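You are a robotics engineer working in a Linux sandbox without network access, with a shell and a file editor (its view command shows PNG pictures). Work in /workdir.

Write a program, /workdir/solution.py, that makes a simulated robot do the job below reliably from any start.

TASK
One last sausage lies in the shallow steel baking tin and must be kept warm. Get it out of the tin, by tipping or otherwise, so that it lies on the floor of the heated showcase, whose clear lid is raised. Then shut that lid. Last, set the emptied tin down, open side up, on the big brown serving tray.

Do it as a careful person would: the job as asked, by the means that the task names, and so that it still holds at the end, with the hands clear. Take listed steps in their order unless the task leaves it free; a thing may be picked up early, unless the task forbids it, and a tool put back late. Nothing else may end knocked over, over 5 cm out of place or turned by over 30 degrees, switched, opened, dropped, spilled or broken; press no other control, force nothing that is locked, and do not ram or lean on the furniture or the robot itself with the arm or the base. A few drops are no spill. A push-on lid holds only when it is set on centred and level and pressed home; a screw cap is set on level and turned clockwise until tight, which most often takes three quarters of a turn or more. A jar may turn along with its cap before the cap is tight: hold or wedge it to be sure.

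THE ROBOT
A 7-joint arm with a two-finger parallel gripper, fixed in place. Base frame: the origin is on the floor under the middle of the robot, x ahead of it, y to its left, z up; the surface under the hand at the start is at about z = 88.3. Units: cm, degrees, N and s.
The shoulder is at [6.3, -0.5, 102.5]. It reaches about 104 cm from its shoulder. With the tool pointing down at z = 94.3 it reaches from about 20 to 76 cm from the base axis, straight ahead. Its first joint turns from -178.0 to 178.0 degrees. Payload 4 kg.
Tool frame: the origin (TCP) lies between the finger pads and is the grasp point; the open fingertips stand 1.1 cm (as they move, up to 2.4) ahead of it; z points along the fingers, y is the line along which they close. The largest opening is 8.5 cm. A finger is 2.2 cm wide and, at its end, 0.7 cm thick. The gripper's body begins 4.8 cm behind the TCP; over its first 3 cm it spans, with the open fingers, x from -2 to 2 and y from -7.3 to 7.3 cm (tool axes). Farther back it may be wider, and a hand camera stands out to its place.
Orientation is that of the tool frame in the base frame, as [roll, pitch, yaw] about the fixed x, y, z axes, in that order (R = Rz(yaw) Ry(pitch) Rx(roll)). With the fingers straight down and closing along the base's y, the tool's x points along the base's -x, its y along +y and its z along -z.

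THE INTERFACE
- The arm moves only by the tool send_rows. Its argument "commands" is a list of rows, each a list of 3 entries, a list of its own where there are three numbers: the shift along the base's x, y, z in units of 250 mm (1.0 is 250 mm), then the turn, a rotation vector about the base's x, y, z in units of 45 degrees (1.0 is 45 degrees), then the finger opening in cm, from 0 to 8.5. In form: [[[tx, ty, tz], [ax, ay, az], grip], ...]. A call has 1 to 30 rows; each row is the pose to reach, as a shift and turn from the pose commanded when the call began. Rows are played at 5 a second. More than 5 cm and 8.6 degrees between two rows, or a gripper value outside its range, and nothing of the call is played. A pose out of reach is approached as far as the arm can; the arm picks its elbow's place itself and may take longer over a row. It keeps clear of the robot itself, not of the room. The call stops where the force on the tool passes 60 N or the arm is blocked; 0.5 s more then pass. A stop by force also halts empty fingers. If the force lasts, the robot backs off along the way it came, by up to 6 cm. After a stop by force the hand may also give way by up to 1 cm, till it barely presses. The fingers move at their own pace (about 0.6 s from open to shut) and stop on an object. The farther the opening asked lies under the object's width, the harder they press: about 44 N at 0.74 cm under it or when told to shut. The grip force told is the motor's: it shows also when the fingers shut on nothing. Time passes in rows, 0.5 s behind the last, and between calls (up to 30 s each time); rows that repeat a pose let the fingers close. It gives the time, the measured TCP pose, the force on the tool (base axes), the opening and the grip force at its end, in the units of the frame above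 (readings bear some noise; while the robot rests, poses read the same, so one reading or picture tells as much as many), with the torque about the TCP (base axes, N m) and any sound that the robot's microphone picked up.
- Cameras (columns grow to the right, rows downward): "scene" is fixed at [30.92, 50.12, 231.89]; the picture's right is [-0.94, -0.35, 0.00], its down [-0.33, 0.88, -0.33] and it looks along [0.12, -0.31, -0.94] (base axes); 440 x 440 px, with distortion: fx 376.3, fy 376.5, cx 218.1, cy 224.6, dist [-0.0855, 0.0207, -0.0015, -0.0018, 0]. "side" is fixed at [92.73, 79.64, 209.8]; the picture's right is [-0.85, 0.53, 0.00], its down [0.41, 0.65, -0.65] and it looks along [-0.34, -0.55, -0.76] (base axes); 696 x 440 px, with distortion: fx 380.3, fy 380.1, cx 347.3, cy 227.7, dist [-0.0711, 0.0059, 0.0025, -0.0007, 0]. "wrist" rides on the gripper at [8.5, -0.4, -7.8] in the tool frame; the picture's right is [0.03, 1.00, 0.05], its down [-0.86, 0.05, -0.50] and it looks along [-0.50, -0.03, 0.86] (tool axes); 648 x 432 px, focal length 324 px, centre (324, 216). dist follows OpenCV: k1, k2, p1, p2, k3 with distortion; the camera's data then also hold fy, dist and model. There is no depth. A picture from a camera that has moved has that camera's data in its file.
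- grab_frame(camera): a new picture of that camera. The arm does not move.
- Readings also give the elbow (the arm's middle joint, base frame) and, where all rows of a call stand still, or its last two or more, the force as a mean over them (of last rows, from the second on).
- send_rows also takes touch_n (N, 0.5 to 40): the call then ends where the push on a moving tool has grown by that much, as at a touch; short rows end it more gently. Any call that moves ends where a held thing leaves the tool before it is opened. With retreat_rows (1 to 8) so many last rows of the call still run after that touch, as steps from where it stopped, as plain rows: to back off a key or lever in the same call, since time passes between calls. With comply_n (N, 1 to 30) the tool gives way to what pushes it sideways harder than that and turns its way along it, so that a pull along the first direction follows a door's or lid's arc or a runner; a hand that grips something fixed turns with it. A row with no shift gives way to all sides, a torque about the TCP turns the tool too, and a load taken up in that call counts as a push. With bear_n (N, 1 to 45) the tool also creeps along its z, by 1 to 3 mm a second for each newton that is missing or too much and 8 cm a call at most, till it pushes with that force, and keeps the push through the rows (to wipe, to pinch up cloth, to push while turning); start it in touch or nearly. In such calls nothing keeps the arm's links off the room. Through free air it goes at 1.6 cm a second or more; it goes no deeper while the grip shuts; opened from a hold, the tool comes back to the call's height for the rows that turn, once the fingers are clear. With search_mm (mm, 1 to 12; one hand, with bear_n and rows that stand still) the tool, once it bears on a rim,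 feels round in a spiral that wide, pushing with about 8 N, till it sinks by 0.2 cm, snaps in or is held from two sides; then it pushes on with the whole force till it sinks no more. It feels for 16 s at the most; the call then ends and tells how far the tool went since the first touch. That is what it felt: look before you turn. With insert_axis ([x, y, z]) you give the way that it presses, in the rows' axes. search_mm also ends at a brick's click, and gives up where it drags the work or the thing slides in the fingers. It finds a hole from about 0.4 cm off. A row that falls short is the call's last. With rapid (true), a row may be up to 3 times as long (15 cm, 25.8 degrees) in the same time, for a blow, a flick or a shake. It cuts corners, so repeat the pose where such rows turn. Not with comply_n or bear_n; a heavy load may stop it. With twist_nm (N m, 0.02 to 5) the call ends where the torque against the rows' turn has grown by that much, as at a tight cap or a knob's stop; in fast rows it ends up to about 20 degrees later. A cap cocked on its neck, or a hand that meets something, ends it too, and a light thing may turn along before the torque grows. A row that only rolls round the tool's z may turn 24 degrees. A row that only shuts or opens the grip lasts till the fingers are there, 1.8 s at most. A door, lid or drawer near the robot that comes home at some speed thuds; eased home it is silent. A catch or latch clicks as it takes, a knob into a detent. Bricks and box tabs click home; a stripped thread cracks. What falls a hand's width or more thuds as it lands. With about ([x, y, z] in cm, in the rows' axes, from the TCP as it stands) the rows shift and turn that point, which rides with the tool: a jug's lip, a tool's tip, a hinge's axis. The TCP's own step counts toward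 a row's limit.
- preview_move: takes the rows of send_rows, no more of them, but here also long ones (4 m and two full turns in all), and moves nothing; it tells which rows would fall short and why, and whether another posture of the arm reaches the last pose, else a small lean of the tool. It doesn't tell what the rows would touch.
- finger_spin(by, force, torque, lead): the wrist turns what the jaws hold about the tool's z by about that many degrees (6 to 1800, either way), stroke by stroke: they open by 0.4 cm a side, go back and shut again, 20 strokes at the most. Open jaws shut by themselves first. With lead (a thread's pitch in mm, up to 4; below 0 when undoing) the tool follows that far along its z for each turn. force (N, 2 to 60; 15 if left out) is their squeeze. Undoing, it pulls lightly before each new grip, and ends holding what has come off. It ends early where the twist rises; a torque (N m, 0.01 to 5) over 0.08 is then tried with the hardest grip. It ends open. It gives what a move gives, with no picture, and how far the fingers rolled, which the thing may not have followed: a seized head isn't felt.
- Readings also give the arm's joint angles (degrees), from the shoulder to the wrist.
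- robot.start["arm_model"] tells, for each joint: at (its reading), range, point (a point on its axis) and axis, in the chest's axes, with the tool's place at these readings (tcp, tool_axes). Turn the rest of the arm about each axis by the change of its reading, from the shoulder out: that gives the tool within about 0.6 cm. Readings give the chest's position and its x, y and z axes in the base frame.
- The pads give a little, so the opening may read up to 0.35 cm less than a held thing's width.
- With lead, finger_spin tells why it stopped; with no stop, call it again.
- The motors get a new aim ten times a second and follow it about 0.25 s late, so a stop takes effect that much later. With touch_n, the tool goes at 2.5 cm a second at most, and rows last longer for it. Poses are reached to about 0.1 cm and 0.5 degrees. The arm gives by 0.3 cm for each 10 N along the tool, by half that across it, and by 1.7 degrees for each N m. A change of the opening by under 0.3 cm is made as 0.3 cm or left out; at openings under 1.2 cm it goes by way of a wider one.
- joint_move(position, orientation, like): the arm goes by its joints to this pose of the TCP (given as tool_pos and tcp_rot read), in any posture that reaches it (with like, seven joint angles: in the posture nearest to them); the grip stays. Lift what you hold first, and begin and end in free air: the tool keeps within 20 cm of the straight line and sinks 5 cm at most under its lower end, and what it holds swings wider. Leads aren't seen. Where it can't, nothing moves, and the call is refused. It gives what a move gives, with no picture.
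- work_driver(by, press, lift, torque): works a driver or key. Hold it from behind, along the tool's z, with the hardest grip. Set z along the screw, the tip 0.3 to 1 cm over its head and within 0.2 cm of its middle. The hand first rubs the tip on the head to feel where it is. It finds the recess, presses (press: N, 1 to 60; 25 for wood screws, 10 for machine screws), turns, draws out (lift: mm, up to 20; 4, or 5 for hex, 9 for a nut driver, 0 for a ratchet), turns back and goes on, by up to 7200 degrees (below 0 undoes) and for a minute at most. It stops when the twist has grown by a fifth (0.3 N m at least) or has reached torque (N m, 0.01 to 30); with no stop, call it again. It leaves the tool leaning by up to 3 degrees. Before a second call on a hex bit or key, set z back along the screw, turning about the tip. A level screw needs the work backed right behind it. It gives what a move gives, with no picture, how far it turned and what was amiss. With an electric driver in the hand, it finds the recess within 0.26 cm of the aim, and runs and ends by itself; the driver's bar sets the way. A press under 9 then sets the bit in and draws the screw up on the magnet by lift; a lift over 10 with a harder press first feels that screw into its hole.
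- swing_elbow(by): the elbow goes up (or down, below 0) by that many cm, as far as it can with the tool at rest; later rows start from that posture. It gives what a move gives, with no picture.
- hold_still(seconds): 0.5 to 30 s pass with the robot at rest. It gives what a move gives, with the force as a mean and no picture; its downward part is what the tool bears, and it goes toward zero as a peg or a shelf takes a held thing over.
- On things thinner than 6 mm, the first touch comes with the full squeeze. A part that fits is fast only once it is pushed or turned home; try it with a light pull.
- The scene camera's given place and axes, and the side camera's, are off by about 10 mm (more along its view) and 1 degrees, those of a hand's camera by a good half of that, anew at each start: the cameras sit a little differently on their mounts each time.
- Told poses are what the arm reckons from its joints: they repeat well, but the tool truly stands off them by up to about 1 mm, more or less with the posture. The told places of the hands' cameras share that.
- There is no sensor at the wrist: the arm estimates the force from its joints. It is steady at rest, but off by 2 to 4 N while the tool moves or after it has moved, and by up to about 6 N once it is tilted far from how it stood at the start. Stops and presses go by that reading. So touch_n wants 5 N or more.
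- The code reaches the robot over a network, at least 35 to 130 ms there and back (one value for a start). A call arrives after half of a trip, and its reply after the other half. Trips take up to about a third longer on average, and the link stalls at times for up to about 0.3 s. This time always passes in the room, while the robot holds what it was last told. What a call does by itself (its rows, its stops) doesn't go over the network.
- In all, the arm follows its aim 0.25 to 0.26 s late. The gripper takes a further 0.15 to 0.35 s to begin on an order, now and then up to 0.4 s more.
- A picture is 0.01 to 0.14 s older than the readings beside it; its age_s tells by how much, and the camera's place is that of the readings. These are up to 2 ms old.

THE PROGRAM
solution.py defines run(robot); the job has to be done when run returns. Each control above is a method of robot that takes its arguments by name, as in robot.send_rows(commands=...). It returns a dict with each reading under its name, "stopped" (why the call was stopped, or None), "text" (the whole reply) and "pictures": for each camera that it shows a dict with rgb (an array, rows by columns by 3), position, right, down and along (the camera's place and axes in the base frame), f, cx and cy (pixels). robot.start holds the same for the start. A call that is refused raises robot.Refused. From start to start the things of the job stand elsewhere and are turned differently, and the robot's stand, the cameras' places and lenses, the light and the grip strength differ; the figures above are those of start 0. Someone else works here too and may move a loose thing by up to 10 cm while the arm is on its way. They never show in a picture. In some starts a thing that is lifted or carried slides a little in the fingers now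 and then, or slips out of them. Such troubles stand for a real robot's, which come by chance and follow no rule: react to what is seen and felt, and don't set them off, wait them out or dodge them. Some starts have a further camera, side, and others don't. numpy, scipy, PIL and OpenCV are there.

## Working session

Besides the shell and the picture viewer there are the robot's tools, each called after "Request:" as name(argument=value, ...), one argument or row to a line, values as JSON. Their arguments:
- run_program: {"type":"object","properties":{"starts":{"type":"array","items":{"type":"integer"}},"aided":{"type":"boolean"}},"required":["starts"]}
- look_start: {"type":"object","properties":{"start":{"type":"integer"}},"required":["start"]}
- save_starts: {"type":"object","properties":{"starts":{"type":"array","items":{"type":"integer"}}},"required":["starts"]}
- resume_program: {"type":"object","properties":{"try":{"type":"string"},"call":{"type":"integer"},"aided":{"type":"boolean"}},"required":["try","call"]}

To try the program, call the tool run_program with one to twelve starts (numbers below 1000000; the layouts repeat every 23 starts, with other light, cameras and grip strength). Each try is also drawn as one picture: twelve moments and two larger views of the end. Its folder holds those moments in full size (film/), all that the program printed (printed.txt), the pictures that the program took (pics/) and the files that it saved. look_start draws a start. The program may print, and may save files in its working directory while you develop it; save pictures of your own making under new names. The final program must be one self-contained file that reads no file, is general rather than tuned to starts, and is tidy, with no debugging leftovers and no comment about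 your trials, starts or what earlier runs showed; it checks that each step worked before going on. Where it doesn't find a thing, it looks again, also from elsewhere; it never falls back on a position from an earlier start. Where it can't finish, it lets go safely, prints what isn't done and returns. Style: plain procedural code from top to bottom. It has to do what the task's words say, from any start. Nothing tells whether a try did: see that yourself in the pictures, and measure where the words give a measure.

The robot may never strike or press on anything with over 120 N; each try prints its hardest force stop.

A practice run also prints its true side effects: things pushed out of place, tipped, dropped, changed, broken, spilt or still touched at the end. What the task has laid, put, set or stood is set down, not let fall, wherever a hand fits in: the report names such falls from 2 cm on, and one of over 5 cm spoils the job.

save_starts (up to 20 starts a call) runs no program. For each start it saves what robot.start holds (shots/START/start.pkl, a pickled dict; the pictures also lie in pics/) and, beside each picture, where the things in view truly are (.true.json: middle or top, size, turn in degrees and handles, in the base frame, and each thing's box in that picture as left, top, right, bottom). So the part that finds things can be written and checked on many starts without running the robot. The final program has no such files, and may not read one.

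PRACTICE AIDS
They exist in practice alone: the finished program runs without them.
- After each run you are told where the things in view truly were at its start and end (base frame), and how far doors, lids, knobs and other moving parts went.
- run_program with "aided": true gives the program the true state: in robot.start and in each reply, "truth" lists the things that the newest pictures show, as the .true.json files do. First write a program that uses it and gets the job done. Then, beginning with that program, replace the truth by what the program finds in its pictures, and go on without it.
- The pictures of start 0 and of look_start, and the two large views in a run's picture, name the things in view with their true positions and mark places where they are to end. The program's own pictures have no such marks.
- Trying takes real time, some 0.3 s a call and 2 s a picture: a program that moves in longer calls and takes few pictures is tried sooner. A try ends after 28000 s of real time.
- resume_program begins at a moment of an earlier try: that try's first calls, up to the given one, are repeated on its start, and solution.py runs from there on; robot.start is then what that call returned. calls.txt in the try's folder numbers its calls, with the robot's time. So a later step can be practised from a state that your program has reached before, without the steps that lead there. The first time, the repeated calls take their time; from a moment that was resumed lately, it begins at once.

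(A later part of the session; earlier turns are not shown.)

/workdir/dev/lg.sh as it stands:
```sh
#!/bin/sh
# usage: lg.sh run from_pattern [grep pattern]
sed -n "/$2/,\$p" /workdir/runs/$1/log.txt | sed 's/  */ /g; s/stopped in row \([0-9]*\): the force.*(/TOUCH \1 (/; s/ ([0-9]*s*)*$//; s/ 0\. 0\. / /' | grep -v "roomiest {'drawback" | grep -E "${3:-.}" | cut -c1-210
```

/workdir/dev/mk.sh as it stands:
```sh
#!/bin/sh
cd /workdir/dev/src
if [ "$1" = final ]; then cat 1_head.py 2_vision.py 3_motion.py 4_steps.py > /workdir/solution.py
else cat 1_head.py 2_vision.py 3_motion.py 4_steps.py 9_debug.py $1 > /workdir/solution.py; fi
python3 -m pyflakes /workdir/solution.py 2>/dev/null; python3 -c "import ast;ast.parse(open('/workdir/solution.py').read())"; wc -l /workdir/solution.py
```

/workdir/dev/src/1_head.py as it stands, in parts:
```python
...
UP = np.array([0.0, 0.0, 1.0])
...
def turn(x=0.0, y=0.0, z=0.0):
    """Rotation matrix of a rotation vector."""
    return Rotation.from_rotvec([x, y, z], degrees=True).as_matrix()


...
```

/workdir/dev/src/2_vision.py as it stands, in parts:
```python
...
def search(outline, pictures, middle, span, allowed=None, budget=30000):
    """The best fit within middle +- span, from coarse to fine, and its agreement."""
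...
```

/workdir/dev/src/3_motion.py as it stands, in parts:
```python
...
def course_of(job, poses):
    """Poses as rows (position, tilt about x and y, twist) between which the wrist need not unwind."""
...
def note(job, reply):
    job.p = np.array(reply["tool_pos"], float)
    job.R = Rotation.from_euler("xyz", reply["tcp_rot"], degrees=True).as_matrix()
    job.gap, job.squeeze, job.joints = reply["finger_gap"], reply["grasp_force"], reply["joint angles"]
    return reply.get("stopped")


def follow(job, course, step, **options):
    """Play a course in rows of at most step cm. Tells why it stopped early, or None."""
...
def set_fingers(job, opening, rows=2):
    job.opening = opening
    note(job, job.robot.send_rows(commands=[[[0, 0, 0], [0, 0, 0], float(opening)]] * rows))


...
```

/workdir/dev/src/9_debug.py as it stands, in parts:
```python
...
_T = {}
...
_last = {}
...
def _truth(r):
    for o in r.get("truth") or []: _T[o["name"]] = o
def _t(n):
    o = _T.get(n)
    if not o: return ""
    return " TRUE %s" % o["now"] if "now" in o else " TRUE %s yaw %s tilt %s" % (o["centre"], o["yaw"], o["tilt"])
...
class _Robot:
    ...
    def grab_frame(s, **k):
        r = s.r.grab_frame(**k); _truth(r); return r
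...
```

View /workdir/runs/020_start73/film.png

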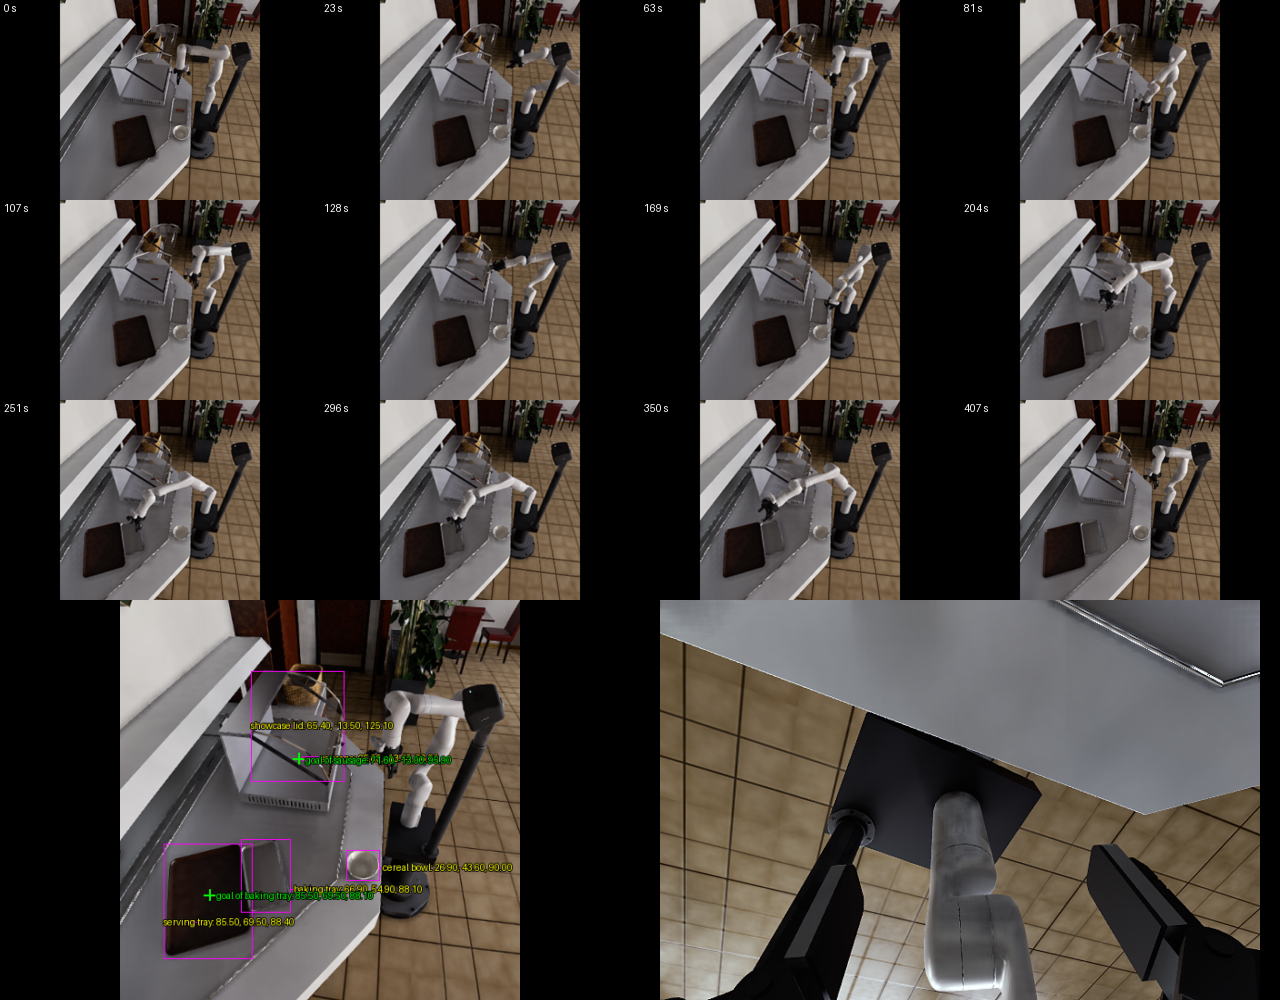

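```bash
cd /workdir/dev; cat > g1.py <<'EOF'
import re,glob,sys
for pat in sys.argv[1:]:
  for f in sorted(glob.glob('/workdir/runs/%s*/log.txt'%pat)):
    out=None;on=False
    for l in open(f):
        l=' '.join(l.split())
        if 'tin_plan' in l and 'RAISED' not in l:
            head=f.split('/')[-2][9:]+' '+l.split()[0]+' '+l.split('tin_plan ')[1].split(' bowl')[0]+' s'+l.split(']')[0].split()[-1]
        if 'set_fingers 0.00' in l and 'head' in dir() and head: out=head+' z%s:'%re.search(r'([\d.]+) ?\] gap',l)[1];head=None
        if out and ('follow' in l or 'set_fingers 0' in l):
            m=re.search(r'gap (\S+) (\S+)N',l);out+=' %s/%.0f'%(m[1],float(m[2]))
            if 'stopped' in l or 'short' in l or "'touch_n': 8" in l:
                print(out,'SLIP' if 'left the' in l else 'FORCE' if 'passed' in l else 'SHORT' if 'short' in l else '',(re.findall(r'row \d+',l) or [''])[0]);out=None
EOF
python3 g1.py 019 020; grep -h -B3 "force on the tool passed" ../runs/020_start7[12]/log.txt | grep -E "follow|set_f" | sed 's/  */ /g' | cut -c1-200
```

```text
49 t181 tilt 56 grip (10, -90, 0) 10 s1.05 z90.83: 0.60/27 0.40/24 0.40/25 0.48/26 0.53/26  row 9
49 t247 tilt 56 grip (10, -90, 30) 20 s1.06 z91.05: 0.60/8 0.55/8 0.00/23 SLIP row 7
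49 t313 tilt 56 grip (20, 90, -40) 20 s1.04 z90.91: 0.40/25 0.40/25 0.40/24 0.43/26 0.40/25  row 11
51 t176 tilt 56 grip (20, 90, 30) 20 s0.98 z90.75: 0.36/21 0.36/21 0.00/20 SLIP row 30
51 t292 tilt 56 grip (20, -90, -10) 20 s0.98 z90.77: 0.36/21 0.36/22 0.36/22 0.36/22 0.36/21  row 5
51 t360 tilt 56 grip (20, 90, -30) 20 s0.98 z90.94: 0.36/22 0.36/22 0.41/21 0.36/22 0.36/22  row 8
53 t152 tilt 56 grip (10, -90, 50) 20 s1.05 z90.66: 0.62/26 0.39/23 0.39/23 0.39/23 SHORT 
53 t243 tilt 56 grip (10, -90, 40) 20 s1.06 z93.05: 0.47/24 0.39/23 0.39/23 0.43/24 0.35/23  row 11
60 t157 tilt 56 grip (10, -90, -10) 10 s0.99 z90.33: 0.56/20 0.36/19 0.36/19 0.43/19 0.52/20  row 8
60 t224 tilt 56 grip (10, 90, -50) 20 s0.98 z90.19: 0.56/20 0.36/19 0.36/18 0.40/18 0.36/19  row 10
62 t196 tilt 56 grip (20, -90, 30) 10 s1.04 z91.85: 0.36/20 0.40/20 0.40/20 0.47/21 0.61/22  row 10
64 t156 tilt 56 grip (20, -90, 10) 20 s1.05 z91.94: 0.36/22 0.40/23 0.40/23 0.36/23 SHORT 
64 t231 tilt 56 grip (20, 90, 10) 10 s1.05 z91.91: 0.36/23 0.00/20 SLIP row 15
64 t299 tilt 56 grip (10, 90, 20) 10 s1.06 z92.03: 0.60/25 0.40/23 0.40/23 0.44/23 0.48/24  row 6
64 t356 tilt 56 grip (20, 90, -50) 10 s1.04 z91.78: 0.40/23 0.40/22 0.40/23 0.48/24 0.60/25  row 12
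66 t167 N 18 tilt 50 grip (20, -90, -40) 20 s0.97 z90.91: 0.00/20 1.40/0 1.40/0 1.40/0 8.53/0 8.53/0 2.55/0 2.55/0  row 15
66 t208 N 18 tilt 49 grip (10, 90, -50) 20 s0.96 z90.75: 0.55/24 0.35/21 0.00/20 SLIP row 5
66 t257 N 18 tilt 50 grip (10, 90, -40) 20 s0.96 z90.93: 0.55/24 0.35/21 0.00/19 SLIP row 25
66 t308 N 18 tilt 50 grip (10, 90, -40) 20 s0.96 z91.11: 0.53/24 0.35/21 0.35/21 0.35/21 0.35/21  row 10
67 t158 N 25 tilt 26 grip (20, 90, 20) 20 s0.96 z90.61: 0.36/29 0.41/28 0.41/28 0.41/29 0.36/29  row 12
68 t159 N 36 tilt 26 grip (10, -90, 30) 20 s1.12 z91.94: 0.64/43 0.43/41 0.43/41 0.43/41 0.41/41  row 10
69 t198 N 19 tilt 51 grip (10, 90, -30) 20 s0.99 z91.21: 0.56/24 0.36/23 0.36/22 0.39/23 0.36/22  row 10
70 t165 N 27 tilt 26 grip (10, -90, 0) 20 s0.99 z91.25: 0.56/32 0.36/31 0.36/30 0.36/31 0.36/30  row 10
71 t165 N 27 tilt 32 grip (10, 90, -10) 20 s1. z89.9: 0.54/8 0.41/6 FORCE row 5
71 t219 N 27 tilt 30 grip (10, 90, -10) 20 s1. z89.91: 0.54/32 0.41/30 0.41/30 0.41/29 0.37/29  row 10
72 t162 N 18 tilt 56 grip (10, -90, 20) 20 s1.06 z91.05: 0.59/23 0.53/22 FORCE row 4
72 t228 N 18 tilt 56 grip (10, -90, -20) 10 s1.06 z91.11: 0.56/23 0.00/17 SLIP row 14
72 t293 N 18 tilt 56 grip (10, -90, 20) 10 s1.06 z91.04: 0.59/23 0.47/22 FORCE row 4
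72 t356 N 18 tilt 56 grip (10, 90, 20) 10 s1.05 z91.06: 0.59/14 0.47/13 0.00/0 SLIP row 14
72 t418 N 18 tilt 56 grip (20, -90, 20) 10 s1.06 z91.: 0.37/20 0.40/21 0.40/21 0.53/22 0.56/23  row 6
72 t488 N 18 tilt 56 grip (10, 90, 0) 10 s1.05 z90.83: 0.59/23 0.40/21 0.40/21 0.47/22 0.56/22  row 7
72 t566 N 18 tilt 56 grip (10, 90, -10) 10 s1.05 z91.14: 0.59/23 0.40/21 0.40/21 0.47/22 0.56/23  row 10
73 t158 N 35 tilt 26 grip (10, -90, 0) 20 s1.02 z89.92: 0.61/9 0.68/12 0.68/43 0.44/40 0.36/39  row 12
74 t166 N 27 tilt 26 grip (10, 90, -10) 20 s0.99 z90.78: 0.53/32 0.00/27 SLIP row 5
74 t210 N 27 tilt 26 grip (10, 90, -10) 20 s0.98 z90.85: 0.53/32 0.37/30 0.47/31 0.37/30 0.37/30  row 11
75 t166 N 19 tilt 52 grip (10, -90, 20) 20 s0.99 z91.73: 0.54/23 0.41/21 0.37/21 0.37/20 0.37/20  row 8
75 t234 N 19 tilt 51 grip (20, -90, 30) 20 s0.99 z91.81: 0.37/21 0.37/20 0.37/20 0.41/21 0.37/21  row 10
76 t197 N 18 tilt 56 grip (10, -90, -10) 10 s1.05 z90.82: 0.60/21 0.41/19 0.41/19 0.43/19 0.55/21  row 10
76 t258 N 18 tilt 56 grip (10, -90, 20) 20 s1.04 z90.89: 0.60/20 0.41/19 0.41/19 0.43/19 0.36/18  row 11
77 t166 N 24 tilt 45 grip (10, -90, -10) 20 s1.04 z90.72: 0.56/28 0.40/26 0.40/26 0.40/26 0.36/26  row 8
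77 t223 N 24 tilt 45 grip (20, 90, -20) 20 s1.04 z90.79: 0.40/26 0.40/26 0.40/26 0.40/26 0.36/26  row 11
t182 set_fingers 1.25 p [32.34 1.43 89.87] gap 1.29 0.7N F [1.2, -0.4, -0.2] q [ 16 3 -2 138 23 34 -125] (4s)
t184 follow {'touch_n': 6} -> [ 32.3 1.4 88.8 -9.7 -10.4 -89. ] | p [32.35 1.45 89.85] gap 1.29 0.1N F [1.7, 0.1, 1.3] q [ 16 3 -2 138 23 33 -125] | stopped in row 3: the force on the tool changed by 
t190 set_fingers 0.00 p [32.33 1.44 89.9 ] gap 0.54 8.0N F [0.4, -0.8, 1.8] q [ 16 3 -2 138 23 33 -125] (14s)
t192 follow -> [ 34.1 1.5 102.4 -10.5 11. -87. ] | p [31.81 1.46 94.02] gap 0.41 6.3N F [0.3, 0.9, -0.3] q [ 15 -2 -2 133 17 45 -117] | stopped in row 5: the force on the tool passed its limit at (5s)
t197 set_fingers 1.25 p [29.11 -2.67 91. ] gap 1.21 0.1N F [2.5, -1.3, 1.3] q [ 32 7 76 140 -37 52 162] (4s)
t198 follow {'touch_n': 6} -> [ 29.1 -2.7 89.9 19.9 -10.1 91.1] | p [29.14 -2.69 91. ] gap 1.21 0.3N F [2.4, -1.6, 0.8] q [ 31 7 76 140 -37 52 162] | stopped in row 2: the force on the tool changed by
t201 set_fingers 0.00 p [29.13 -2.7 91.05] gap 0.59 23.3N F [2.0, -1.0, 3.0] q [ 32 7 76 140 -36 52 163] (5s)
t202 follow -> [ 33.1 -0.8 108.2 29.9 27.3 67.7] | p [28.43 -1.84 94.03] gap 0.53 22.2N F [-6.5, -0.5, 2.0] q [ 42 -4 74 135 -20 54 134] | stopped in row 4: the force on the tool passed its limit at (
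t327 set_fingers 1.25 p [28.77 -1.74 91. ] gap 1.21 0.2N F [2.4, -0.6, 2.0] q [ 77 -45 74 141 34 46 65] (4s)
t328 follow {'touch_n': 6} -> [28.8 -1.7 89.9 20.2 -9.9 90.8] | p [28.77 -1.74 91. ] gap 1.21 0.0N F [2.8, -0.8, 2.0] q [ 77 -45 74 141 34 46 65] | stopped in row 3: the force on the tool changed by a
t330 set_fingers 0.00 p [28.76 -1.75 91.04] gap 0.59 23.4N F [2.4, -1.0, 2.6] q [ 76 -45 74 141 34 46 65] (4s)
t332 follow -> [ 33. -1.8 108.2 22.1 33.9 82.2] | p [28.11 -1.73 94.02] gap 0.47 21.5N F [2.1, 1.5, -0.9] q [ 77 -44 70 135 27 57 66] | stopped in row 4: the force on the tool passed its limit at (3s)
```

```bash
cd /workdir/dev; grep -E " (18[0-9]|19[0-3])\." ../runs/020_start71/calls.txt; echo; grep -E " (19[5-9]|20[0-3])\." ../runs/020_start72/calls.txt; cat > src/x4.py <<'EOF'

def mkjob(robot):
    job = SimpleNamespace(robot=robot, opening=0, mount=np.zeros(6), counter=88.3, setbacks=0, held=None,
        shoulder=np.array([6., 0, 102.5]), case=None, lid=0, tray=None, bowl=None)
    note(job, robot.start); return job
def tell(job, s):
    f = _last["wrist_force"]
    r = job.robot.grab_frame(camera="wrist"); _truth(r)
    print(s, "t%.1f" % r["clock"], job.p, "gap %.2f %.0fN" % (job.gap, job.squeeze), f, _t("baking tray"), _T["baking tray"]["foot_top_z"])
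EOF
cat src/x4.py > src/x5.py; cat >> src/x5.py <<'EOF'
def run(robot):
    job = mkjob(robot); tell(job, "start"); print(robot.start["text"])
    for k in range(3):
        note(job, robot.hold_still(seconds=1)); tell(job, "still")
    set_fingers(job, 0, 1); tell(job, "0")
    for k in range(3):
        note(job, robot.hold_still(seconds=2)); tell(job, "still")
    set_fingers(job, 1.25, 2); tell(job, "1.25")
    for k in range(3): set_fingers(job, 0, 1); tell(job, "0")
EOF
./mk.sh x5.py
```

```text
74 180.2 s send_rows
75 182.5 s send_rows
76 183.7 s send_rows
77 190.3 s send_rows
78 191.9 s send_rows
79 193.5 s send_rows

74 195.0 s send_rows
75 197.2 s send_rows
76 198.4 s send_rows
77 200.6 s send_rows
78 202.0 s send_rows
79 203.1 s send_rows
1362 /workdir/solution.py
```

Request:
resume_program(
  try="020_start71",
  call=77,
  aided=true,
)

```text
start 71: the program crashed; ended at 191 s after 1 calls; force stops 0; side effects: baking tray is still touched; picture: runs/021_start71/film.png
truly, at the start (base frame, cm): sausage middle [40.1, 1.2, 88.6], turned -89.0 degrees; heated showcase floor top [77.9, -32.5, 95.8], turned -89.0 degrees; showcase lid middle [75.2, -32.6, 145.1], turned to 65.6 degrees (shut 0.0, open 72.0); baking tray middle [40.1, 1.4, 87.9], turned -89.0 degrees; serving tray middle [77.4, 39.2, 88.2], turned 169.0 degrees
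truly, at the end (base frame, cm): sausage middle [71.9, -22.7, 96.9], turned -87.0 degrees; heated showcase floor top [77.9, -32.5, 95.8], turned -89.0 degrees; showcase lid middle [71.7, -32.6, 124.9], turned to -0.0 degrees (shut 0.0, open 72.0); baking tray middle [40.5, 1.5, 87.9], turned -88.0 degrees; serving tray middle [77.4, 39.2, 88.2], turned 169.0 degrees; cereal bowl middle [43.0, 28.6, 89.8], turned -100.0 degrees
truly, parts that move: showcase lid turns from 0 (shut) to 72 (open) degrees: 65.6 at the start, -0 to 65.6 on the way, -0 at the end; showcase heat dial turns from 0 (shut) to 180 (open) degrees: 0 at the start, 0 to 0 on the way, 0 at the end
Traceback (most recent call last):
  File "solution.py", line 1355, in run
    job = mkjob(robot); tell(job, "start"); print(robot.start["text"])
                        ~~~~^^^^^^^^^^^^^^
  File "solution.py", line 1353, in tell
    print(s, "t%.1f" % r["clock"], job.p, "gap %.2f %.0fN" % (job.gap, job.squeeze), f, _t("baking tray"), _T["baking tray"]["foot_top_z"])
                       ~^^^^^^^^^
KeyError: 'clock'
```

```bash
cd /workdir/dev; sed -i 's/r\["clock"\]/_last["clock"]/' src/x4.py src/x5.py; ./mk.sh x5.py
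```

```text
1362 /workdir/solution.py
```

Request:
resume_program(
  try="020_start71",
  call=77,
  aided=true,
)

```text
start 71: the program ran to its end; ended at 211 s after 23 calls; force stops 0; side effects: baking tray is still touched; picture: runs/022_start71/film.png
truly, at the start (base frame, cm): sausage middle [40.1, 1.2, 88.6], turned -89.0 degrees; heated showcase floor top [77.9, -32.5, 95.8], turned -89.0 degrees; showcase lid middle [75.2, -32.6, 145.1], turned to 65.6 degrees (shut 0.0, open 72.0); baking tray middle [40.1, 1.4, 87.9], turned -89.0 degrees; serving tray middle [77.4, 39.2, 88.2], turned 169.0 degrees
truly, at the end (base frame, cm): sausage middle [71.9, -22.7, 96.9], turned -87.0 degrees; heated showcase floor top [77.9, -32.5, 95.8], turned -89.0 degrees; showcase lid middle [71.7, -32.6, 124.9], turned to -0.0 degrees (shut 0.0, open 72.0); baking tray middle [40.6, 1.5, 87.9], turned -88.0 degrees; serving tray middle [77.4, 39.2, 88.2], turned 169.0 degrees; cereal bowl middle [43.0, 28.6, 89.8], turned -100.0 degrees
truly, parts that move: showcase lid turns from 0 (shut) to 72 (open) degrees: 65.6 at the start, -0 to 65.6 on the way, -0 at the end
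start t190.3 [32.34  1.43 89.89] gap 0.54 8N [0.4, -0.8, 1.8]  TRUE [40.5, 1.5, 87.9] yaw -88.0 tilt 1 [87.1, 88.8]
clock: 190.3
tool_pos: [32.34, 1.43, 89.89]
tcp_rot: [-169.5, -9.7, -90.1]
wrist_force: [0.4, -0.8, 1.8]
mean force: [0.46, -0.64, 1.73]
ft_torque: [0.08, 0.11, -0.15]
finger_gap: 0.54
grasp_force: 7.6
joint angles: [15.5, 3.0, -1.8, 138.5, 22.9, 33.3, -125.2]
elbow: [8.2, 0.12, 144.5]
joints allow a turn about the tool's z of: [50.0, -300.0]
chest position: [0.0, 0.0, 102.47]
chest axes: [[1.0, 0.0, 0.0], [0.0, 1.0, 0.0], [0.0, 0.0, 1.0]]
still t192.2 [32.34  1.43 89.89] gap 0.54 8N [0.5, -0.7, 1.7]  TRUE [40.5, 1.5, 87.9] yaw -88.0 tilt 1 [87.1, 88.8]
still t194.1 [32.34  1.43 89.89] gap 0.54 8N [0.5, -0.5, 1.7]  TRUE [40.5, 1.5, 87.9] yaw -88.0 tilt 1 [87.1, 88.8]
still t196.0 [32.34  1.43 89.89] gap 0.54 8N [0.5, -0.6, 1.8]  TRUE [40.5, 1.5, 87.9] yaw -88.0 tilt 1 [87.1, 88.8]
0 t197.0 [32.34  1.43 89.89] gap 0.54 8N [0.6, -0.6, 1.8]  TRUE [40.5, 1.5, 87.9] yaw -88.0 tilt 1 [87.1, 88.8]
still t199.8 [32.34  1.43 89.89] gap 0.54 8N [0.6, -0.6, 1.7]  TRUE [40.5, 1.5, 87.9] yaw -88.0 tilt 1 [87.1, 88.8]
still t202.5 [32.35  1.43 89.89] gap 0.54 8N [0.4, -0.5, 1.8]  TRUE [40.6, 1.5, 87.9] yaw -88.0 tilt 1 [87.1, 88.8]
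still t205.3 [32.35  1.43 89.89] gap 0.54 8N [0.6, -0.3, 1.7]  TRUE [40.6, 1.5, 87.9] yaw -88.0 tilt 1 [87.1, 88.8]
1.25 t206.9 [32.36  1.45 89.84] gap 1.33 0N [2.2, 0.4, 1.1]  TRUE [40.6, 1.5, 87.9] yaw -88.0 tilt 1 [87.1, 88.8]
0 t208.4 [32.37  1.46 89.91] gap 0.54 31N [1.4, -0.5, 1.0]  TRUE [40.6, 1.5, 87.9] yaw -88.0 tilt 1 [87.1, 88.8]
0 t209.6 [32.36  1.45 89.91] gap 0.54 32N [1.1, -1.1, 1.0]  TRUE [40.6, 1.5, 87.9] yaw -88.0 tilt 1 [87.1, 88.8]
0 t210.6 [32.36  1.45 89.91] gap 0.54 32N [1.1, -1.2, 1.0]  TRUE [40.6, 1.5, 87.9] yaw -88.0 tilt 1 [87.1, 88.8]
```

```bash
cd /workdir/dev; cat src/x4.py > src/x5.py; cat >> src/x5.py <<'EOF'
def run(robot):
    job = mkjob(robot); tell(job, "start")
    q = np.array([42,-4,74,135,-20,54,134.])
    a = course_of(job, [(job.p, job.R)])[0]; b = np.array([28.2,-1.6,96.3,24.5,-.5,85.])
    print(a)
    for t in np.linspace(0, 1, 9)[1:]:
        s = follow(job, np.array([course_of(job, [(job.p, job.R)])[0], a + t * (b - a)]), 1.5); tell(job, str(s)[:40])
    robot.grab_frame(camera="scene")
EOF
./mk.sh x5.py; ./lg.sh 020_start72 "^t201" "follow|set_f|search bak" | head -9; python3 snaps.py 020_start72:17,18,20 020_start71:17,18,20 020_start72:25,26
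```

```text
1361 /workdir/solution.py
t201 set_fingers 0.00 p [29.13 -2.7 91.05] gap 0.59 23.3N F [2.0, -1.0, 3.0] q [ 32 7 76 140 -36 52 163]
t202 follow -> [ 33.1 -0.8 108.2 29.9 27.3 67.7] | p [28.43 -1.84 94.03] gap 0.53 22.2N F [-6.5, -0.5, 2.0] q [ 42 -4 74 135 -20 54 134] | TOUCH 4
t203 follow -> [29. -2.4 92.4 19.9 -9. 89.9] | p [28.08 -1.82 92.35] gap 0.56 22.3N F [-26.3, 4.7, 5.2] q [ 42 1 80 138 -27 52 147] | the arm fell short
t205 follow {'touch_n': 6} -> [28.1 -1.8 88.4 20.5 -7.6 90. ] | p [27.93 -1.89 91.04] gap 0.65 23.9N F [-2.4, -1.2, 4.5] q [ 36 5 79 140 -33 52 157] | TOUCH 5
t206 set_fingers 2.05 p [27.92 -1.89 91.04] gap 2.08 0.1N F [2.3, -0.5, 2.1] q [ 36 6 79 140 -33 52 157]
t209 follow {'touch_n': 12} -> [27.5 -3.1 94.3 20.3 -7.7 90.6] | p [27.54 -3.05 94.29] gap 2.08 0.2N F [2.0, -1.2, 2.0] q [ 38 -8 71 136 -17 52 134] |
t212 follow -> [ 25.2 8.5 117.9 -0. -0. 23.9] | p [ 25.22 8.5 117.77] gap 2.08 0.1N F [1.3, -0.1, 0.4] q [ -5 -15 -19 94 -5 100 10] |
t217 follow -> [ 64.4 27.8 123.2 19.3 -40.6 25.5] | p [ 64.47 27.79 123.15] gap 2.08 0.1N F [2.3, -1.1, -0.1] q [23 16 -2 70 0 49 0] |
t224 follow -> [ 33. -1. 109.4 -1.2 -30. -2.2] | p [ 32.93 -1.08 109.32] gap 8.53 0.1N F [2.3, -1.3, -0.9] q [ 17 -29 8 125 12 55 -16] |
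```

Request:
resume_program(
  try="020_start72",
  call=77,
  aided=true,
)

```text
start 72: the program ran to its end; ended at 209 s after 18 calls; force stops 1, the hardest at 67 N; side effects: baking tray is still touched; picture: runs/023_start72/film.png
truly, at the start (base frame, cm): sausage middle [37.5, -1.9, 89.7], turned -91.0 degrees; heated showcase floor top [74.1, -24.4, 96.8], turned -91.0 degrees; showcase lid middle [72.9, -24.4, 147.6], turned to 71.9 degrees (shut 0.0, open 72.0); baking tray middle [37.5, -1.7, 89.0], turned -91.0 degrees; serving tray middle [76.0, 33.3, 89.3], turned -86.0 degrees; cereal bowl middle [38.9, 25.5, 90.9], turned -41.0 degrees; showcase heat dial middle [51.5, -45.9, 93.3], turned to 0.0 degrees (shut 0.0, open 180.0)
truly, at the end (base frame, cm): sausage middle [68.4, -14.3, 97.8], turned -90.0 degrees; heated showcase floor top [74.1, -24.4, 96.8], turned -91.0 degrees; showcase lid middle [67.8, -24.3, 126.0], turned to -0.0 degrees (shut 0.0, open 72.0); baking tray middle [35.8, -1.9, 91.4], turned -96.0 degrees; serving tray middle [76.0, 33.3, 89.3], turned -86.0 degrees; cereal bowl middle [38.9, 25.5, 90.9], turned -41.0 degrees
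truly, parts that move: showcase lid turns from 0 (shut) to 72 (open) degrees: 71.9 at the start, -0 to 71.9 on the way, -0 at the end; showcase heat dial turns from 0 (shut) to 180 (open) degrees: 0 at the start, 0 to 0 on the way, 0 at the end
start t200.6 [29.11 -2.69 91.04] gap 0.59 24N [2.0, -1.0, 3.0]  TRUE [37.8, -1.7, 89.0] yaw -91.0 tilt 1 [88.1, 89.9]
[ 29.11  -2.69  91.04  19.88 -10.49  91.33]
None t201.6 [29.05 -2.59 91.61] gap 0.59 23N [3.9, -0.6, 0.4]  TRUE [37.7, -1.7, 89.2] yaw -92.0 tilt 1 [88.3, 90.2]
None t202.7 [28.89 -2.35 92.37] gap 0.56 22N [3.7, 0.1, 1.6]  TRUE [37.4, -1.5, 89.6] yaw -92.0 tilt 4 [88.3, 90.9]
None t203.6 [28.69 -2.26 93.  ] gap 0.56 23N [2.2, 0.4, 1.4]  TRUE [37.1, -1.5, 89.9] yaw -93.0 tilt 6 [88.2, 91.6]
stopped in row 1: the force on the tool  t204.7 [27.88 -1.77 93.83] gap 0.71 22N [5.4, 5.1, 4.4]  TRUE [35.7, -1.9, 90.2] yaw -93.0 tilt 9 [88.0, 92.3]
None t205.6 [28.48 -2.11 94.24] gap 0.56 23N [-4.4, -0.8, 1.1]  TRUE [36.7, -2.0, 90.4] yaw -91.0 tilt 11 [88.0, 92.8]
None t206.7 [28.6  -1.97 94.94] gap 0.56 23N [-0.9, -1.5, 2.1]  TRUE [36.7, -1.8, 90.8] yaw -92.0 tilt 14 [88.0, 93.6]
None t207.6 [28.44 -1.69 95.67] gap 0.53 22N [2.2, 0.7, 1.3]  TRUE [36.3, -1.8, 91.1] yaw -93.0 tilt 16 [87.9, 94.3]
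None t208.5 [28.16 -1.63 96.23] gap 0.43 22N [3.3, -0.6, 1.4]  TRUE [35.8, -1.9, 91.4] yaw -95.0 tilt 19 [87.9, 94.9]
```

View /workdir/dev/out/m.png

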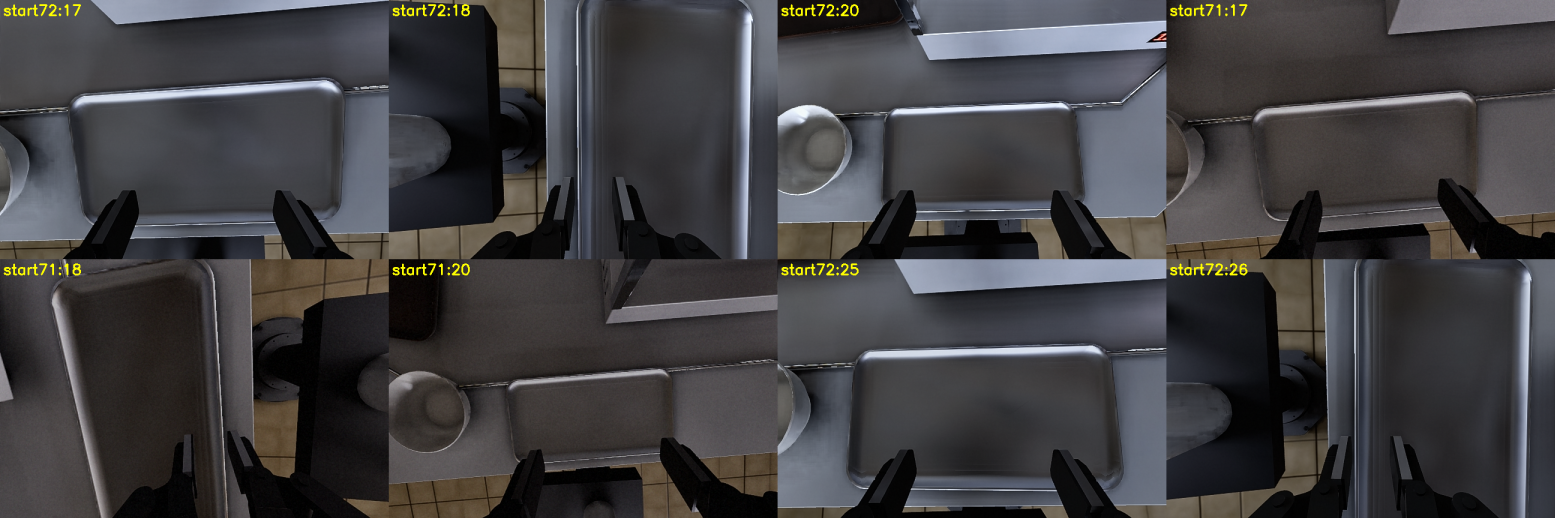

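```bash
cd /workdir/dev; cat src/x4.py > src/x5.py; cat >> src/x5.py <<'EOF'
def run(robot):
    job = mkjob(robot); tell(job, "start")
    t = _T["baking tray"]; c = np.array(t["centre"]); inward = turn(z=t["yaw"] + 90)[:, 0]
    inward *= np.sign(inward @ (c - job.p)); pivot = c + 7.55 * 1.065 * inward - 0.6 * UP; axis = np.cross(UP, inward)
    p0, R0 = job.p, job.R
    def at(a, d, h=.2, yaw=0):
        R = turn(z=yaw) @ turn(*a * axis)
        return pivot + R @ (p0 - pivot) + h * UP - inward * d, turn(z=yaw) @ turn(*max(0, a - 10) * axis) @ R0
    def do(*poses):
        s = follow(job, course_of(job, [(job.p, job.R), *poses]), 1.2)
        return "ok" if not s else "STOP %s %s" % (s[11:30], job.p)
    last = 0
    for a, yaw in ((20, -2), (35, -2), (45, -2), (35, 0), (20, 0), (20, -12), (10, -12), (4, -2), (10, -2), (10, 0), (14, 1)):
        r = [do(*[at(b, 0) for b in np.linspace(last, a, 4)]), do(at(a, 3, yaw=yaw)), do(at(a, 0))]; last = a
        tell(job, "%s %s %s" % (a, yaw, r))
        if job.gap < .1: break
EOF
./mk.sh x5.py
```

```text
1369 /workdir/solution.py
```

Request:
resume_program(
  try="020_start72",
  call=77,
  aided=true,
)

```text
start 72: the program ran to its end; ended at 246 s after 45 calls; force stops 0; side effects: baking tray is still touched; picture: runs/024_start72/film.png
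truly, at the start (base frame, cm): sausage middle [37.5, -1.9, 89.7], turned -91.0 degrees; heated showcase floor top [74.1, -24.4, 96.8], turned -91.0 degrees; showcase lid middle [72.9, -24.4, 147.6], turned to 71.9 degrees (shut 0.0, open 72.0); baking tray middle [37.5, -1.7, 89.0], turned -91.0 degrees; serving tray middle [76.0, 33.3, 89.3], turned -86.0 degrees; cereal bowl middle [38.9, 25.5, 90.9], turned -41.0 degrees; showcase heat dial middle [51.5, -45.9, 93.3], turned to 0.0 degrees (shut 0.0, open 180.0)
truly, at the end (base frame, cm): sausage middle [68.4, -14.3, 97.8], turned -90.0 degrees; heated showcase floor top [74.1, -24.4, 96.8], turned -91.0 degrees; showcase lid middle [67.8, -24.3, 126.0], turned to -0.0 degrees (shut 0.0, open 72.0); baking tray middle [36.9, -1.0, 91.0], turned -91.0 degrees; serving tray middle [76.0, 33.3, 89.3], turned -86.0 degrees; cereal bowl middle [38.9, 25.5, 90.9], turned -41.0 degrees
truly, parts that move: showcase lid turns from 0 (shut) to 72 (open) degrees: 71.9 at the start, -0 to 71.9 on the way, -0 at the end; showcase heat dial turns from 0 (shut) to 180 (open) degrees: 0 at the start, 0 to 0 on the way, 0 at the end
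start t200.6 [29.11 -2.69 91.04] gap 0.59 24N [2.0, -1.0, 3.0]  TRUE [37.8, -1.7, 89.0] yaw -91.0 tilt 1 [88.1, 89.9]
20 -2 ['ok', 'ok', 'STOP l short [29.72 -2.44 97.04]'] t205.0 [29.72 -2.44 97.04] gap 0.40 21N [-32.2, 3.7, 15.0]  TRUE [37.2, -1.4, 91.8] yaw -91.0 tilt 22 [87.9, 95.7]
35 -2 ['STOP l short [ 33.26  -2.54 101.37]', 'STOP l short [31.62 -2.45 99.52]', 'STOP l short [ 32.9   -2.52 100.92]'] t209.2 [ 32.9   -2.52 100.92] gap 0.43 22N [-30.4, 4.8, 26.1]  TRUE [38.6, -1.5, 93.8] yaw -91.0 tilt 39 [87.7, 99.9]
45 -2 ['ok', 'STOP l short [ 33.54  -2.59 101.35]', 'ok'] t213.4 [ 35.45  -2.66 102.94] gap 0.43 22N [-24.2, 6.0, 32.3]  TRUE [39.8, -1.5, 94.8] yaw -91.0 tilt 50 [87.7, 102.0]
35 0 ['STOP l short [ 32.43  -2.6  100.34]', 'STOP l short [31.72 -2.57 99.62]', 'STOP l short [ 32.94  -2.61 101.01]'] t217.0 [ 32.94  -2.61 101.01] gap 0.43 22N [-31.3, 2.5, 26.9]  TRUE [38.7, -1.5, 93.8] yaw -91.0 tilt 39 [87.7, 100.0]
20 0 ['STOP row 5: the arm was  [29.22 -2.6  95.88]', 'ok', 'STOP l short [29.75 -2.53 97.05]'] t221.6 [29.75 -2.53 97.05] gap 0.40 21N [-29.9, 0.3, 14.7]  TRUE [37.3, -1.4, 91.8] yaw -91.0 tilt 22 [87.9, 95.8]
20 -12 ['STOP l short [29.67 -2.51 96.83]', 'STOP l short [29.42 -0.16 96.6 ]', 'STOP l short [29.87 -1.26 97.18]'] t225.8 [29.87 -1.26 97.18] gap 0.40 22N [-27.3, 7.9, 13.9]  TRUE [37.3, -0.1, 91.9] yaw -91.0 tilt 23 [87.9, 96.0]
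10 -12 ['STOP row 5: the arm was  [28.29 -1.83 93.75]', 'ok', 'STOP l short [28.38 -1.88 94.04]'] t231.1 [28.38 -1.88 94.04] gap 0.37 21N [-30.2, 9.6, 6.8]  TRUE [36.7, -0.8, 90.4] yaw -91.0 tilt 11 [88.0, 92.8]
4 -2 ['STOP l short [28.2  -1.9  92.51]', 'STOP l short [27.89 -2.74 92.29]', 'STOP l short [28.02 -2.81 92.05]'] t234.6 [28.02 -2.81 92.05] gap 0.56 23N [-43.0, 11.4, 6.2]  TRUE [36.5, -1.4, 89.4] yaw -91.0 tilt 4 [88.1, 90.8]
10 -2 ['STOP row 3: the arm was  [28.32 -2.95 93.85]', 'ok', 'STOP l short [28.37 -2.34 94.09]'] t238.8 [28.37 -2.34 94.09] gap 0.40 21N [-33.1, 1.4, 8.2]  TRUE [36.7, -0.9, 90.4] yaw -91.0 tilt 11 [88.0, 92.8]
10 0 ['STOP l short [28.33 -2.37 93.71]', 'STOP l short [28.36 -2.58 94.44]', 'STOP l short [28.34 -2.57 93.76]'] t241.9 [28.34 -2.57 93.76] gap 0.43 22N [-39.2, 13.8, 10.5]  TRUE [36.7, -1.0, 90.3] yaw -91.0 tilt 10 [88.0, 92.6]
14 1 ['STOP row 3: the arm was  [28.96 -2.67 95.49]', 'ok', 'STOP l short [28.86 -2.62 95.27]'] t246.1 [28.86 -2.62 95.27] gap 0.40 21N [-32.3, -5.7, 9.7]  TRUE [36.9, -1.0, 91.0] yaw -91.0 tilt 15 [87.9, 94.0]
```

```bash
cd /workdir/dev; python3 - <<'EOF'
s=open('src/x5.py').read();s=s[:s.index("    last = 0")]+'''    for a, yaw in ((20, 0), (30, -2), (30, 0), (20, -6), (25, 3), (15, -2), (15, -8), (10, -12), (3, -2), (8, -2), (8, 0), (12, 1), (20, -4), (38, -4), (8, -5)):
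        r = [do(*[at(b, 0) for b in np.linspace(0, a, 4)]), do(at(a + 2, 3, yaw=yaw))]
        tell(job, "%s %s %s" % (a, yaw, r))
        do(*[at(b, 3) for b in np.linspace(a, 55, 6)], at(55, 3, 3), at(55, 0, 3), *[at(b, 0) for b in np.linspace(55, 0, 7)])
        if job.gap < .1: break
'''
s=s.replace("max(0, a - 10)","max(0, a - 8)").replace("7.55 * 1.065","7.3 * 1.065")
open('src/x5.py','w').write(s)
EOF
./mk.sh x5.py
```

```text
1369 /workdir/solution.py
```

Request:
resume_program(
  try="020_start72",
  call=77,
  aided=true,
)

```text
start 72: the program ran to its end; ended at 357 s after 66 calls; force stops 1, the hardest at 68 N; side effects: baking tray is still touched; picture: runs/025_start72/film.png
truly, at the start (base frame, cm): sausage middle [37.5, -1.9, 89.7], turned -91.0 degrees; heated showcase floor top [74.1, -24.4, 96.8], turned -91.0 degrees; showcase lid middle [72.9, -24.4, 147.6], turned to 71.9 degrees (shut 0.0, open 72.0); baking tray middle [37.5, -1.7, 89.0], turned -91.0 degrees; serving tray middle [76.0, 33.3, 89.3], turned -86.0 degrees; cereal bowl middle [38.9, 25.5, 90.9], turned -41.0 degrees; showcase heat dial middle [51.5, -45.9, 93.3], turned to 0.0 degrees (shut 0.0, open 180.0)
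truly, at the end (base frame, cm): sausage middle [68.4, -14.3, 97.8], turned -90.0 degrees; heated showcase floor top [74.1, -24.4, 96.8], turned -91.0 degrees; showcase lid middle [67.8, -24.3, 126.0], turned to -0.0 degrees (shut 0.0, open 72.0); baking tray middle [40.2, -2.4, 92.5], turned -92.0 degrees; serving tray middle [76.0, 33.3, 89.3], turned -86.0 degrees; cereal bowl middle [38.9, 25.5, 90.9], turned -41.0 degrees
truly, parts that move: showcase lid turns from 0 (shut) to 72 (open) degrees: 71.9 at the start, -0 to 71.9 on the way, -0 at the end; showcase heat dial turns from 0 (shut) to 180 (open) degrees: 0 at the start, 0 to 0 on the way, 0 at the end
start t200.6 [29.11 -2.69 91.04] gap 0.59 24N [2.0, -1.0, 3.0]  TRUE [37.8, -1.7, 89.0] yaw -91.0 tilt 1 [88.1, 89.9]
20 0 ['ok', 'ok'] t203.7 [28.28 -2.62 97.18] gap 0.40 21N [2.3, -0.4, 1.0]  TRUE [35.8, -1.6, 91.8] yaw -91.0 tilt 22 [87.9, 95.8]
30 -2 ['STOP l short [ 32.04  -2.65 100.11]', 'STOP l short [31.12 -2.62 98.99]'] t214.2 [31.12 -2.62 98.99] gap 0.43 22N [-18.3, -4.4, 14.0]  TRUE [37.8, -1.6, 92.8] yaw -91.0 tilt 29 [87.9, 97.8]
30 0 ['ok', 'ok'] t224.8 [29.97 -2.72 99.5 ] gap 0.43 21N [1.6, -1.7, 0.2]  TRUE [36.4, -1.7, 93.0] yaw -91.0 tilt 32 [87.8, 98.2]
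20 -6 ['STOP l short [29.98 -2.51 97.41]', 'STOP l short [29.61 -1.75 96.8 ]'] t234.5 [29.61 -1.75 96.8 ] gap 0.56 24N [-18.8, -5.6, 9.1]  TRUE [37.2, -0.8, 91.7] yaw -91.0 tilt 21 [87.9, 95.6]
25 3 ['ok', 'ok'] t245.1 [29.16 -3.42 98.46] gap 0.40 21N [3.2, -0.6, 0.7]  TRUE [36.1, -2.0, 92.5] yaw -88.0 tilt 27 [87.8, 97.2]
15 -2 ['ok', 'ok'] t255.7 [27.51 -2.13 95.83] gap 0.40 22N [2.2, -0.1, 0.9]  TRUE [35.4, -1.7, 91.2] yaw -93.0 tilt 17 [87.9, 94.6]
15 -8 ['STOP l short [29.   -2.47 95.46]', 'STOP l short [29.06 -1.22 95.8 ]'] t265.8 [29.06 -1.22 95.8 ] gap 0.65 23N [-26.9, -10.8, 10.5]  TRUE [37.0, -0.6, 91.3] yaw -91.0 tilt 17 [87.9, 94.6]
10 -12 ['ok', 'STOP row 3: the force on [28.27 -1.31 93.88]'] t275.9 [28.27 -1.31 93.88] gap 0.53 22N [-2.1, -3.3, 1.7]  TRUE [36.6, -1.1, 90.3] yaw -92.0 tilt 10 [88.0, 92.6]
3 -2 ['ok', 'ok'] t286.5 [26.45 -2.12 92.6 ] gap 0.47 21N [1.5, 0.1, 1.1]  TRUE [35.0, -2.1, 89.6] yaw -93.0 tilt 5 [88.0, 91.2]
8 -2 ['STOP l short [28.05 -2.56 92.59]', 'STOP l short [28.46 -2.35 94.55]'] t296.7 [28.46 -2.35 94.55] gap 0.43 21N [-25.7, -7.4, 5.9]  TRUE [36.8, -2.1, 90.7] yaw -91.0 tilt 13 [88.0, 93.4]
8 0 ['ok', 'ok'] t307.0 [26.82 -2.66 94.04] gap 0.40 21N [1.9, 0.1, 1.2]  TRUE [35.2, -2.4, 90.3] yaw -91.0 tilt 11 [88.0, 92.7]
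12 1 ['ok', 'ok'] t318.2 [27.26 -2.97 95.09] gap 0.40 21N [3.2, 0.5, 0.3]  TRUE [35.4, -2.5, 90.9] yaw -90.0 tilt 15 [87.9, 93.8]
20 -4 ['ok', 'ok'] t329.7 [28.31 -1.61 97.18] gap 0.43 21N [4.6, 0.6, 0.3]  TRUE [35.8, -1.7, 91.9] yaw -95.0 tilt 22 [87.9, 95.9]
38 -4 ['ok', 'ok'] t341.5 [ 31.68  -1.97 101.2 ] gap 0.43 21N [2.1, -0.8, 2.0]  TRUE [37.2, -1.9, 93.9] yaw -95.0 tilt 40 [87.7, 100.0]
8 -5 ['STOP l short [28.19 -2.38 93.3 ]', 'STOP l short [28.38 -1.9  94.34]'] t350.0 [28.38 -1.9  94.34] gap 0.53 23N [-21.3, -6.7, 5.2]  TRUE [36.8, -1.6, 90.6] yaw -91.0 tilt 12 [88.0, 93.2]
```

```bash
cd /workdir/dev; python3 - <<'EOF'
s=open('src/x5.py').read();s=s[:s.index("    for a, yaw in")]+'''    for h, yaw in product((.5, 1.3, 2.6), (0, -2, 1, -5, 4, -10, -1)):
        r = [do(at(0, 0, h), at(0, 2.5, h, yaw=yaw))]
        tell(job, "%s %s %s" % (h, yaw, r))
        r = do(*[at(b, 3) for b in np.linspace(5, 55, 6)], at(55, 3, 3), at(55, -1.5, 3), *[at(b, -1.5) for b in np.linspace(55, 0, 7)])
        if r != "ok": print("back", r)
        if job.gap < .1: break
'''
open('src/x5.py','w').write(s)
EOF
./mk.sh x5.py
```

```text
1370 /workdir/solution.py
```

Request:
resume_program(
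  try="020_start72",
  call=77,
  aided=true,
)

```text
start 72: the program ran to its end; ended at 418 s after 80 calls; force stops 0; side effects: baking tray is still touched; picture: runs/026_start72/film.png
truly, at the start (base frame, cm): sausage middle [37.5, -1.9, 89.7], turned -91.0 degrees; heated showcase floor top [74.1, -24.4, 96.8], turned -91.0 degrees; showcase lid middle [72.9, -24.4, 147.6], turned to 71.9 degrees (shut 0.0, open 72.0); baking tray middle [37.5, -1.7, 89.0], turned -91.0 degrees; serving tray middle [76.0, 33.3, 89.3], turned -86.0 degrees; cereal bowl middle [38.9, 25.5, 90.9], turned -41.0 degrees; showcase heat dial middle [51.5, -45.9, 93.3], turned to 0.0 degrees (shut 0.0, open 180.0)
truly, at the end (base frame, cm): sausage middle [68.4, -14.3, 97.8], turned -90.0 degrees; heated showcase floor top [74.1, -24.4, 96.8], turned -91.0 degrees; showcase lid middle [67.8, -24.3, 126.0], turned to -0.0 degrees (shut 0.0, open 72.0); baking tray middle [39.3, -3.1, 89.0], turned -91.0 degrees; serving tray middle [76.0, 33.3, 89.3], turned -86.0 degrees; cereal bowl middle [38.9, 25.5, 90.9], turned -41.0 degrees
truly, parts that move: showcase lid turns from 0 (shut) to 72 (open) degrees: 71.9 at the start, -0 to 71.9 on the way, -0 at the end; showcase heat dial turns from 0 (shut) to 180 (open) degrees: 0 at the start, 0 to 0 on the way, 0 at the end
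.7]  TRUE [35.4, -1.0, 89.0] yaw -96.0 tilt 1 [88.1, 89.8]
back STOP l short [ 32.25  -2.64 100.27]
0.5 4 ['STOP row 10: the held th [27.77 -2.53 91.  ]'] t242.8 [27.77 -2.53 91.  ] gap 0.56 23N [-9.3, -2.0, 1.2]  TRUE [36.5, -1.4, 88.9] yaw -91.0 tilt 0 [88.1, 89.6]
0.5 -10 ['ok'] t254.7 [26.69  0.27 91.44] gap 0.56 23N [3.1, -0.7, 1.1]  TRUE [35.4, -0.2, 89.1] yaw -101.0 tilt 1 [88.1, 90.1]
0.5 -1 ['ok'] t265.4 [26.64 -2.35 91.52] gap 0.53 23N [3.7, 0.4, 0.0]  TRUE [35.4, -1.4, 89.0] yaw -93.0 tilt 1 [88.1, 89.8]
1.3 0 ['ok'] t275.8 [26.51 -2.62 92.17] gap 0.47 22N [2.5, -1.9, 1.2]  TRUE [35.3, -1.6, 89.2] yaw -92.0 tilt 3 [88.1, 90.4]
back STOP l short [31.14 -2.41 99.22]
1.3 -2 ['STOP l short [27.79 -1.74 91.48]'] t284.9 [27.79 -1.74 91.48] gap 0.53 22N [-24.9, 4.5, 1.7]  TRUE [36.5, -0.8, 89.1] yaw -91.0 tilt 2 [88.1, 90.2]
back STOP l short [35.49 -3.5  99.23]
1.3 1 ['ok'] t294.4 [26.66 -2.95 92.28] gap 0.47 22N [2.1, -1.0, 0.4]  TRUE [35.3, -1.7, 89.5] yaw -91.0 tilt 4 [88.1, 90.9]
1.3 -5 ['ok'] t304.8 [26.54 -1.16 92.43] gap 0.47 22N [0.9, -0.6, -0.9]  TRUE [35.3, -0.8, 89.5] yaw -96.0 tilt 4 [88.1, 91.0]
1.3 4 ['ok'] t315.1 [26.63 -3.79 92.34] gap 0.47 22N [1.2, -0.1, 1.9]  TRUE [35.3, -2.2, 89.4] yaw -88.0 tilt 4 [88.1, 90.7]
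1.3 -10 ['ok'] t325.6 [26.6   0.29 92.2 ] gap 0.47 22N [2.4, 0.2, 1.2]  TRUE [35.4, -0.1, 89.4] yaw -102.0 tilt 3 [88.1, 90.6]
back STOP l short [ 33.57  -2.76 101.79]
1.3 -1 ['STOP l short [27.66 -1.94 91.21]'] t335.4 [27.66 -1.94 91.21] gap 0.53 22N [-14.8, 2.4, 2.4]  TRUE [36.5, -0.8, 88.9] yaw -91.0 tilt 0 [88.1, 89.6]
back STOP l short [35.8  -3.26 99.93]
2.6 0 ['ok'] t344.8 [26.57 -2.64 93.53] gap 0.40 21N [1.6, -0.7, -0.1]  TRUE [35.2, -1.6, 90.0] yaw -91.0 tilt 8 [88.0, 91.9]
2.6 -2 ['ok'] t355.3 [26.46 -2.07 93.43] gap 0.40 21N [2.1, -1.2, 1.4]  TRUE [35.0, -2.1, 90.0] yaw -93.0 tilt 8 [88.0, 92.1]
2.6 1 ['ok'] t366.0 [26.59 -2.92 93.57] gap 0.40 21N [1.8, -1.6, 0.8]  TRUE [35.1, -2.5, 90.1] yaw -90.0 tilt 9 [88.0, 92.1]
2.6 -5 ['ok'] t376.6 [26.58 -1.17 93.45] gap 0.40 21N [2.7, 0.6, 0.3]  TRUE [35.0, -1.9, 90.1] yaw -96.0 tilt 9 [88.0, 92.2]
2.6 4 ['ok'] t387.4 [26.67 -3.7  93.57] gap 0.40 21N [2.3, -1.3, 0.4]  TRUE [35.3, -3.3, 89.9] yaw -88.0 tilt 8 [88.0, 91.8]
2.6 -10 ['ok'] t398.1 [26.51  0.25 93.4 ] gap 0.53 23N [-0.3, -0.4, 0.3]  TRUE [35.1, -0.9, 89.9] yaw -97.0 tilt 8 [88.0, 91.8]
2.6 -1 ['ok'] t409.1 [26.64 -2.38 93.45] gap 0.40 21N [3.3, -0.7, 0.1]  TRUE [35.2, -2.9, 90.0] yaw -92.0 tilt 8 [88.0, 91.9]
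```

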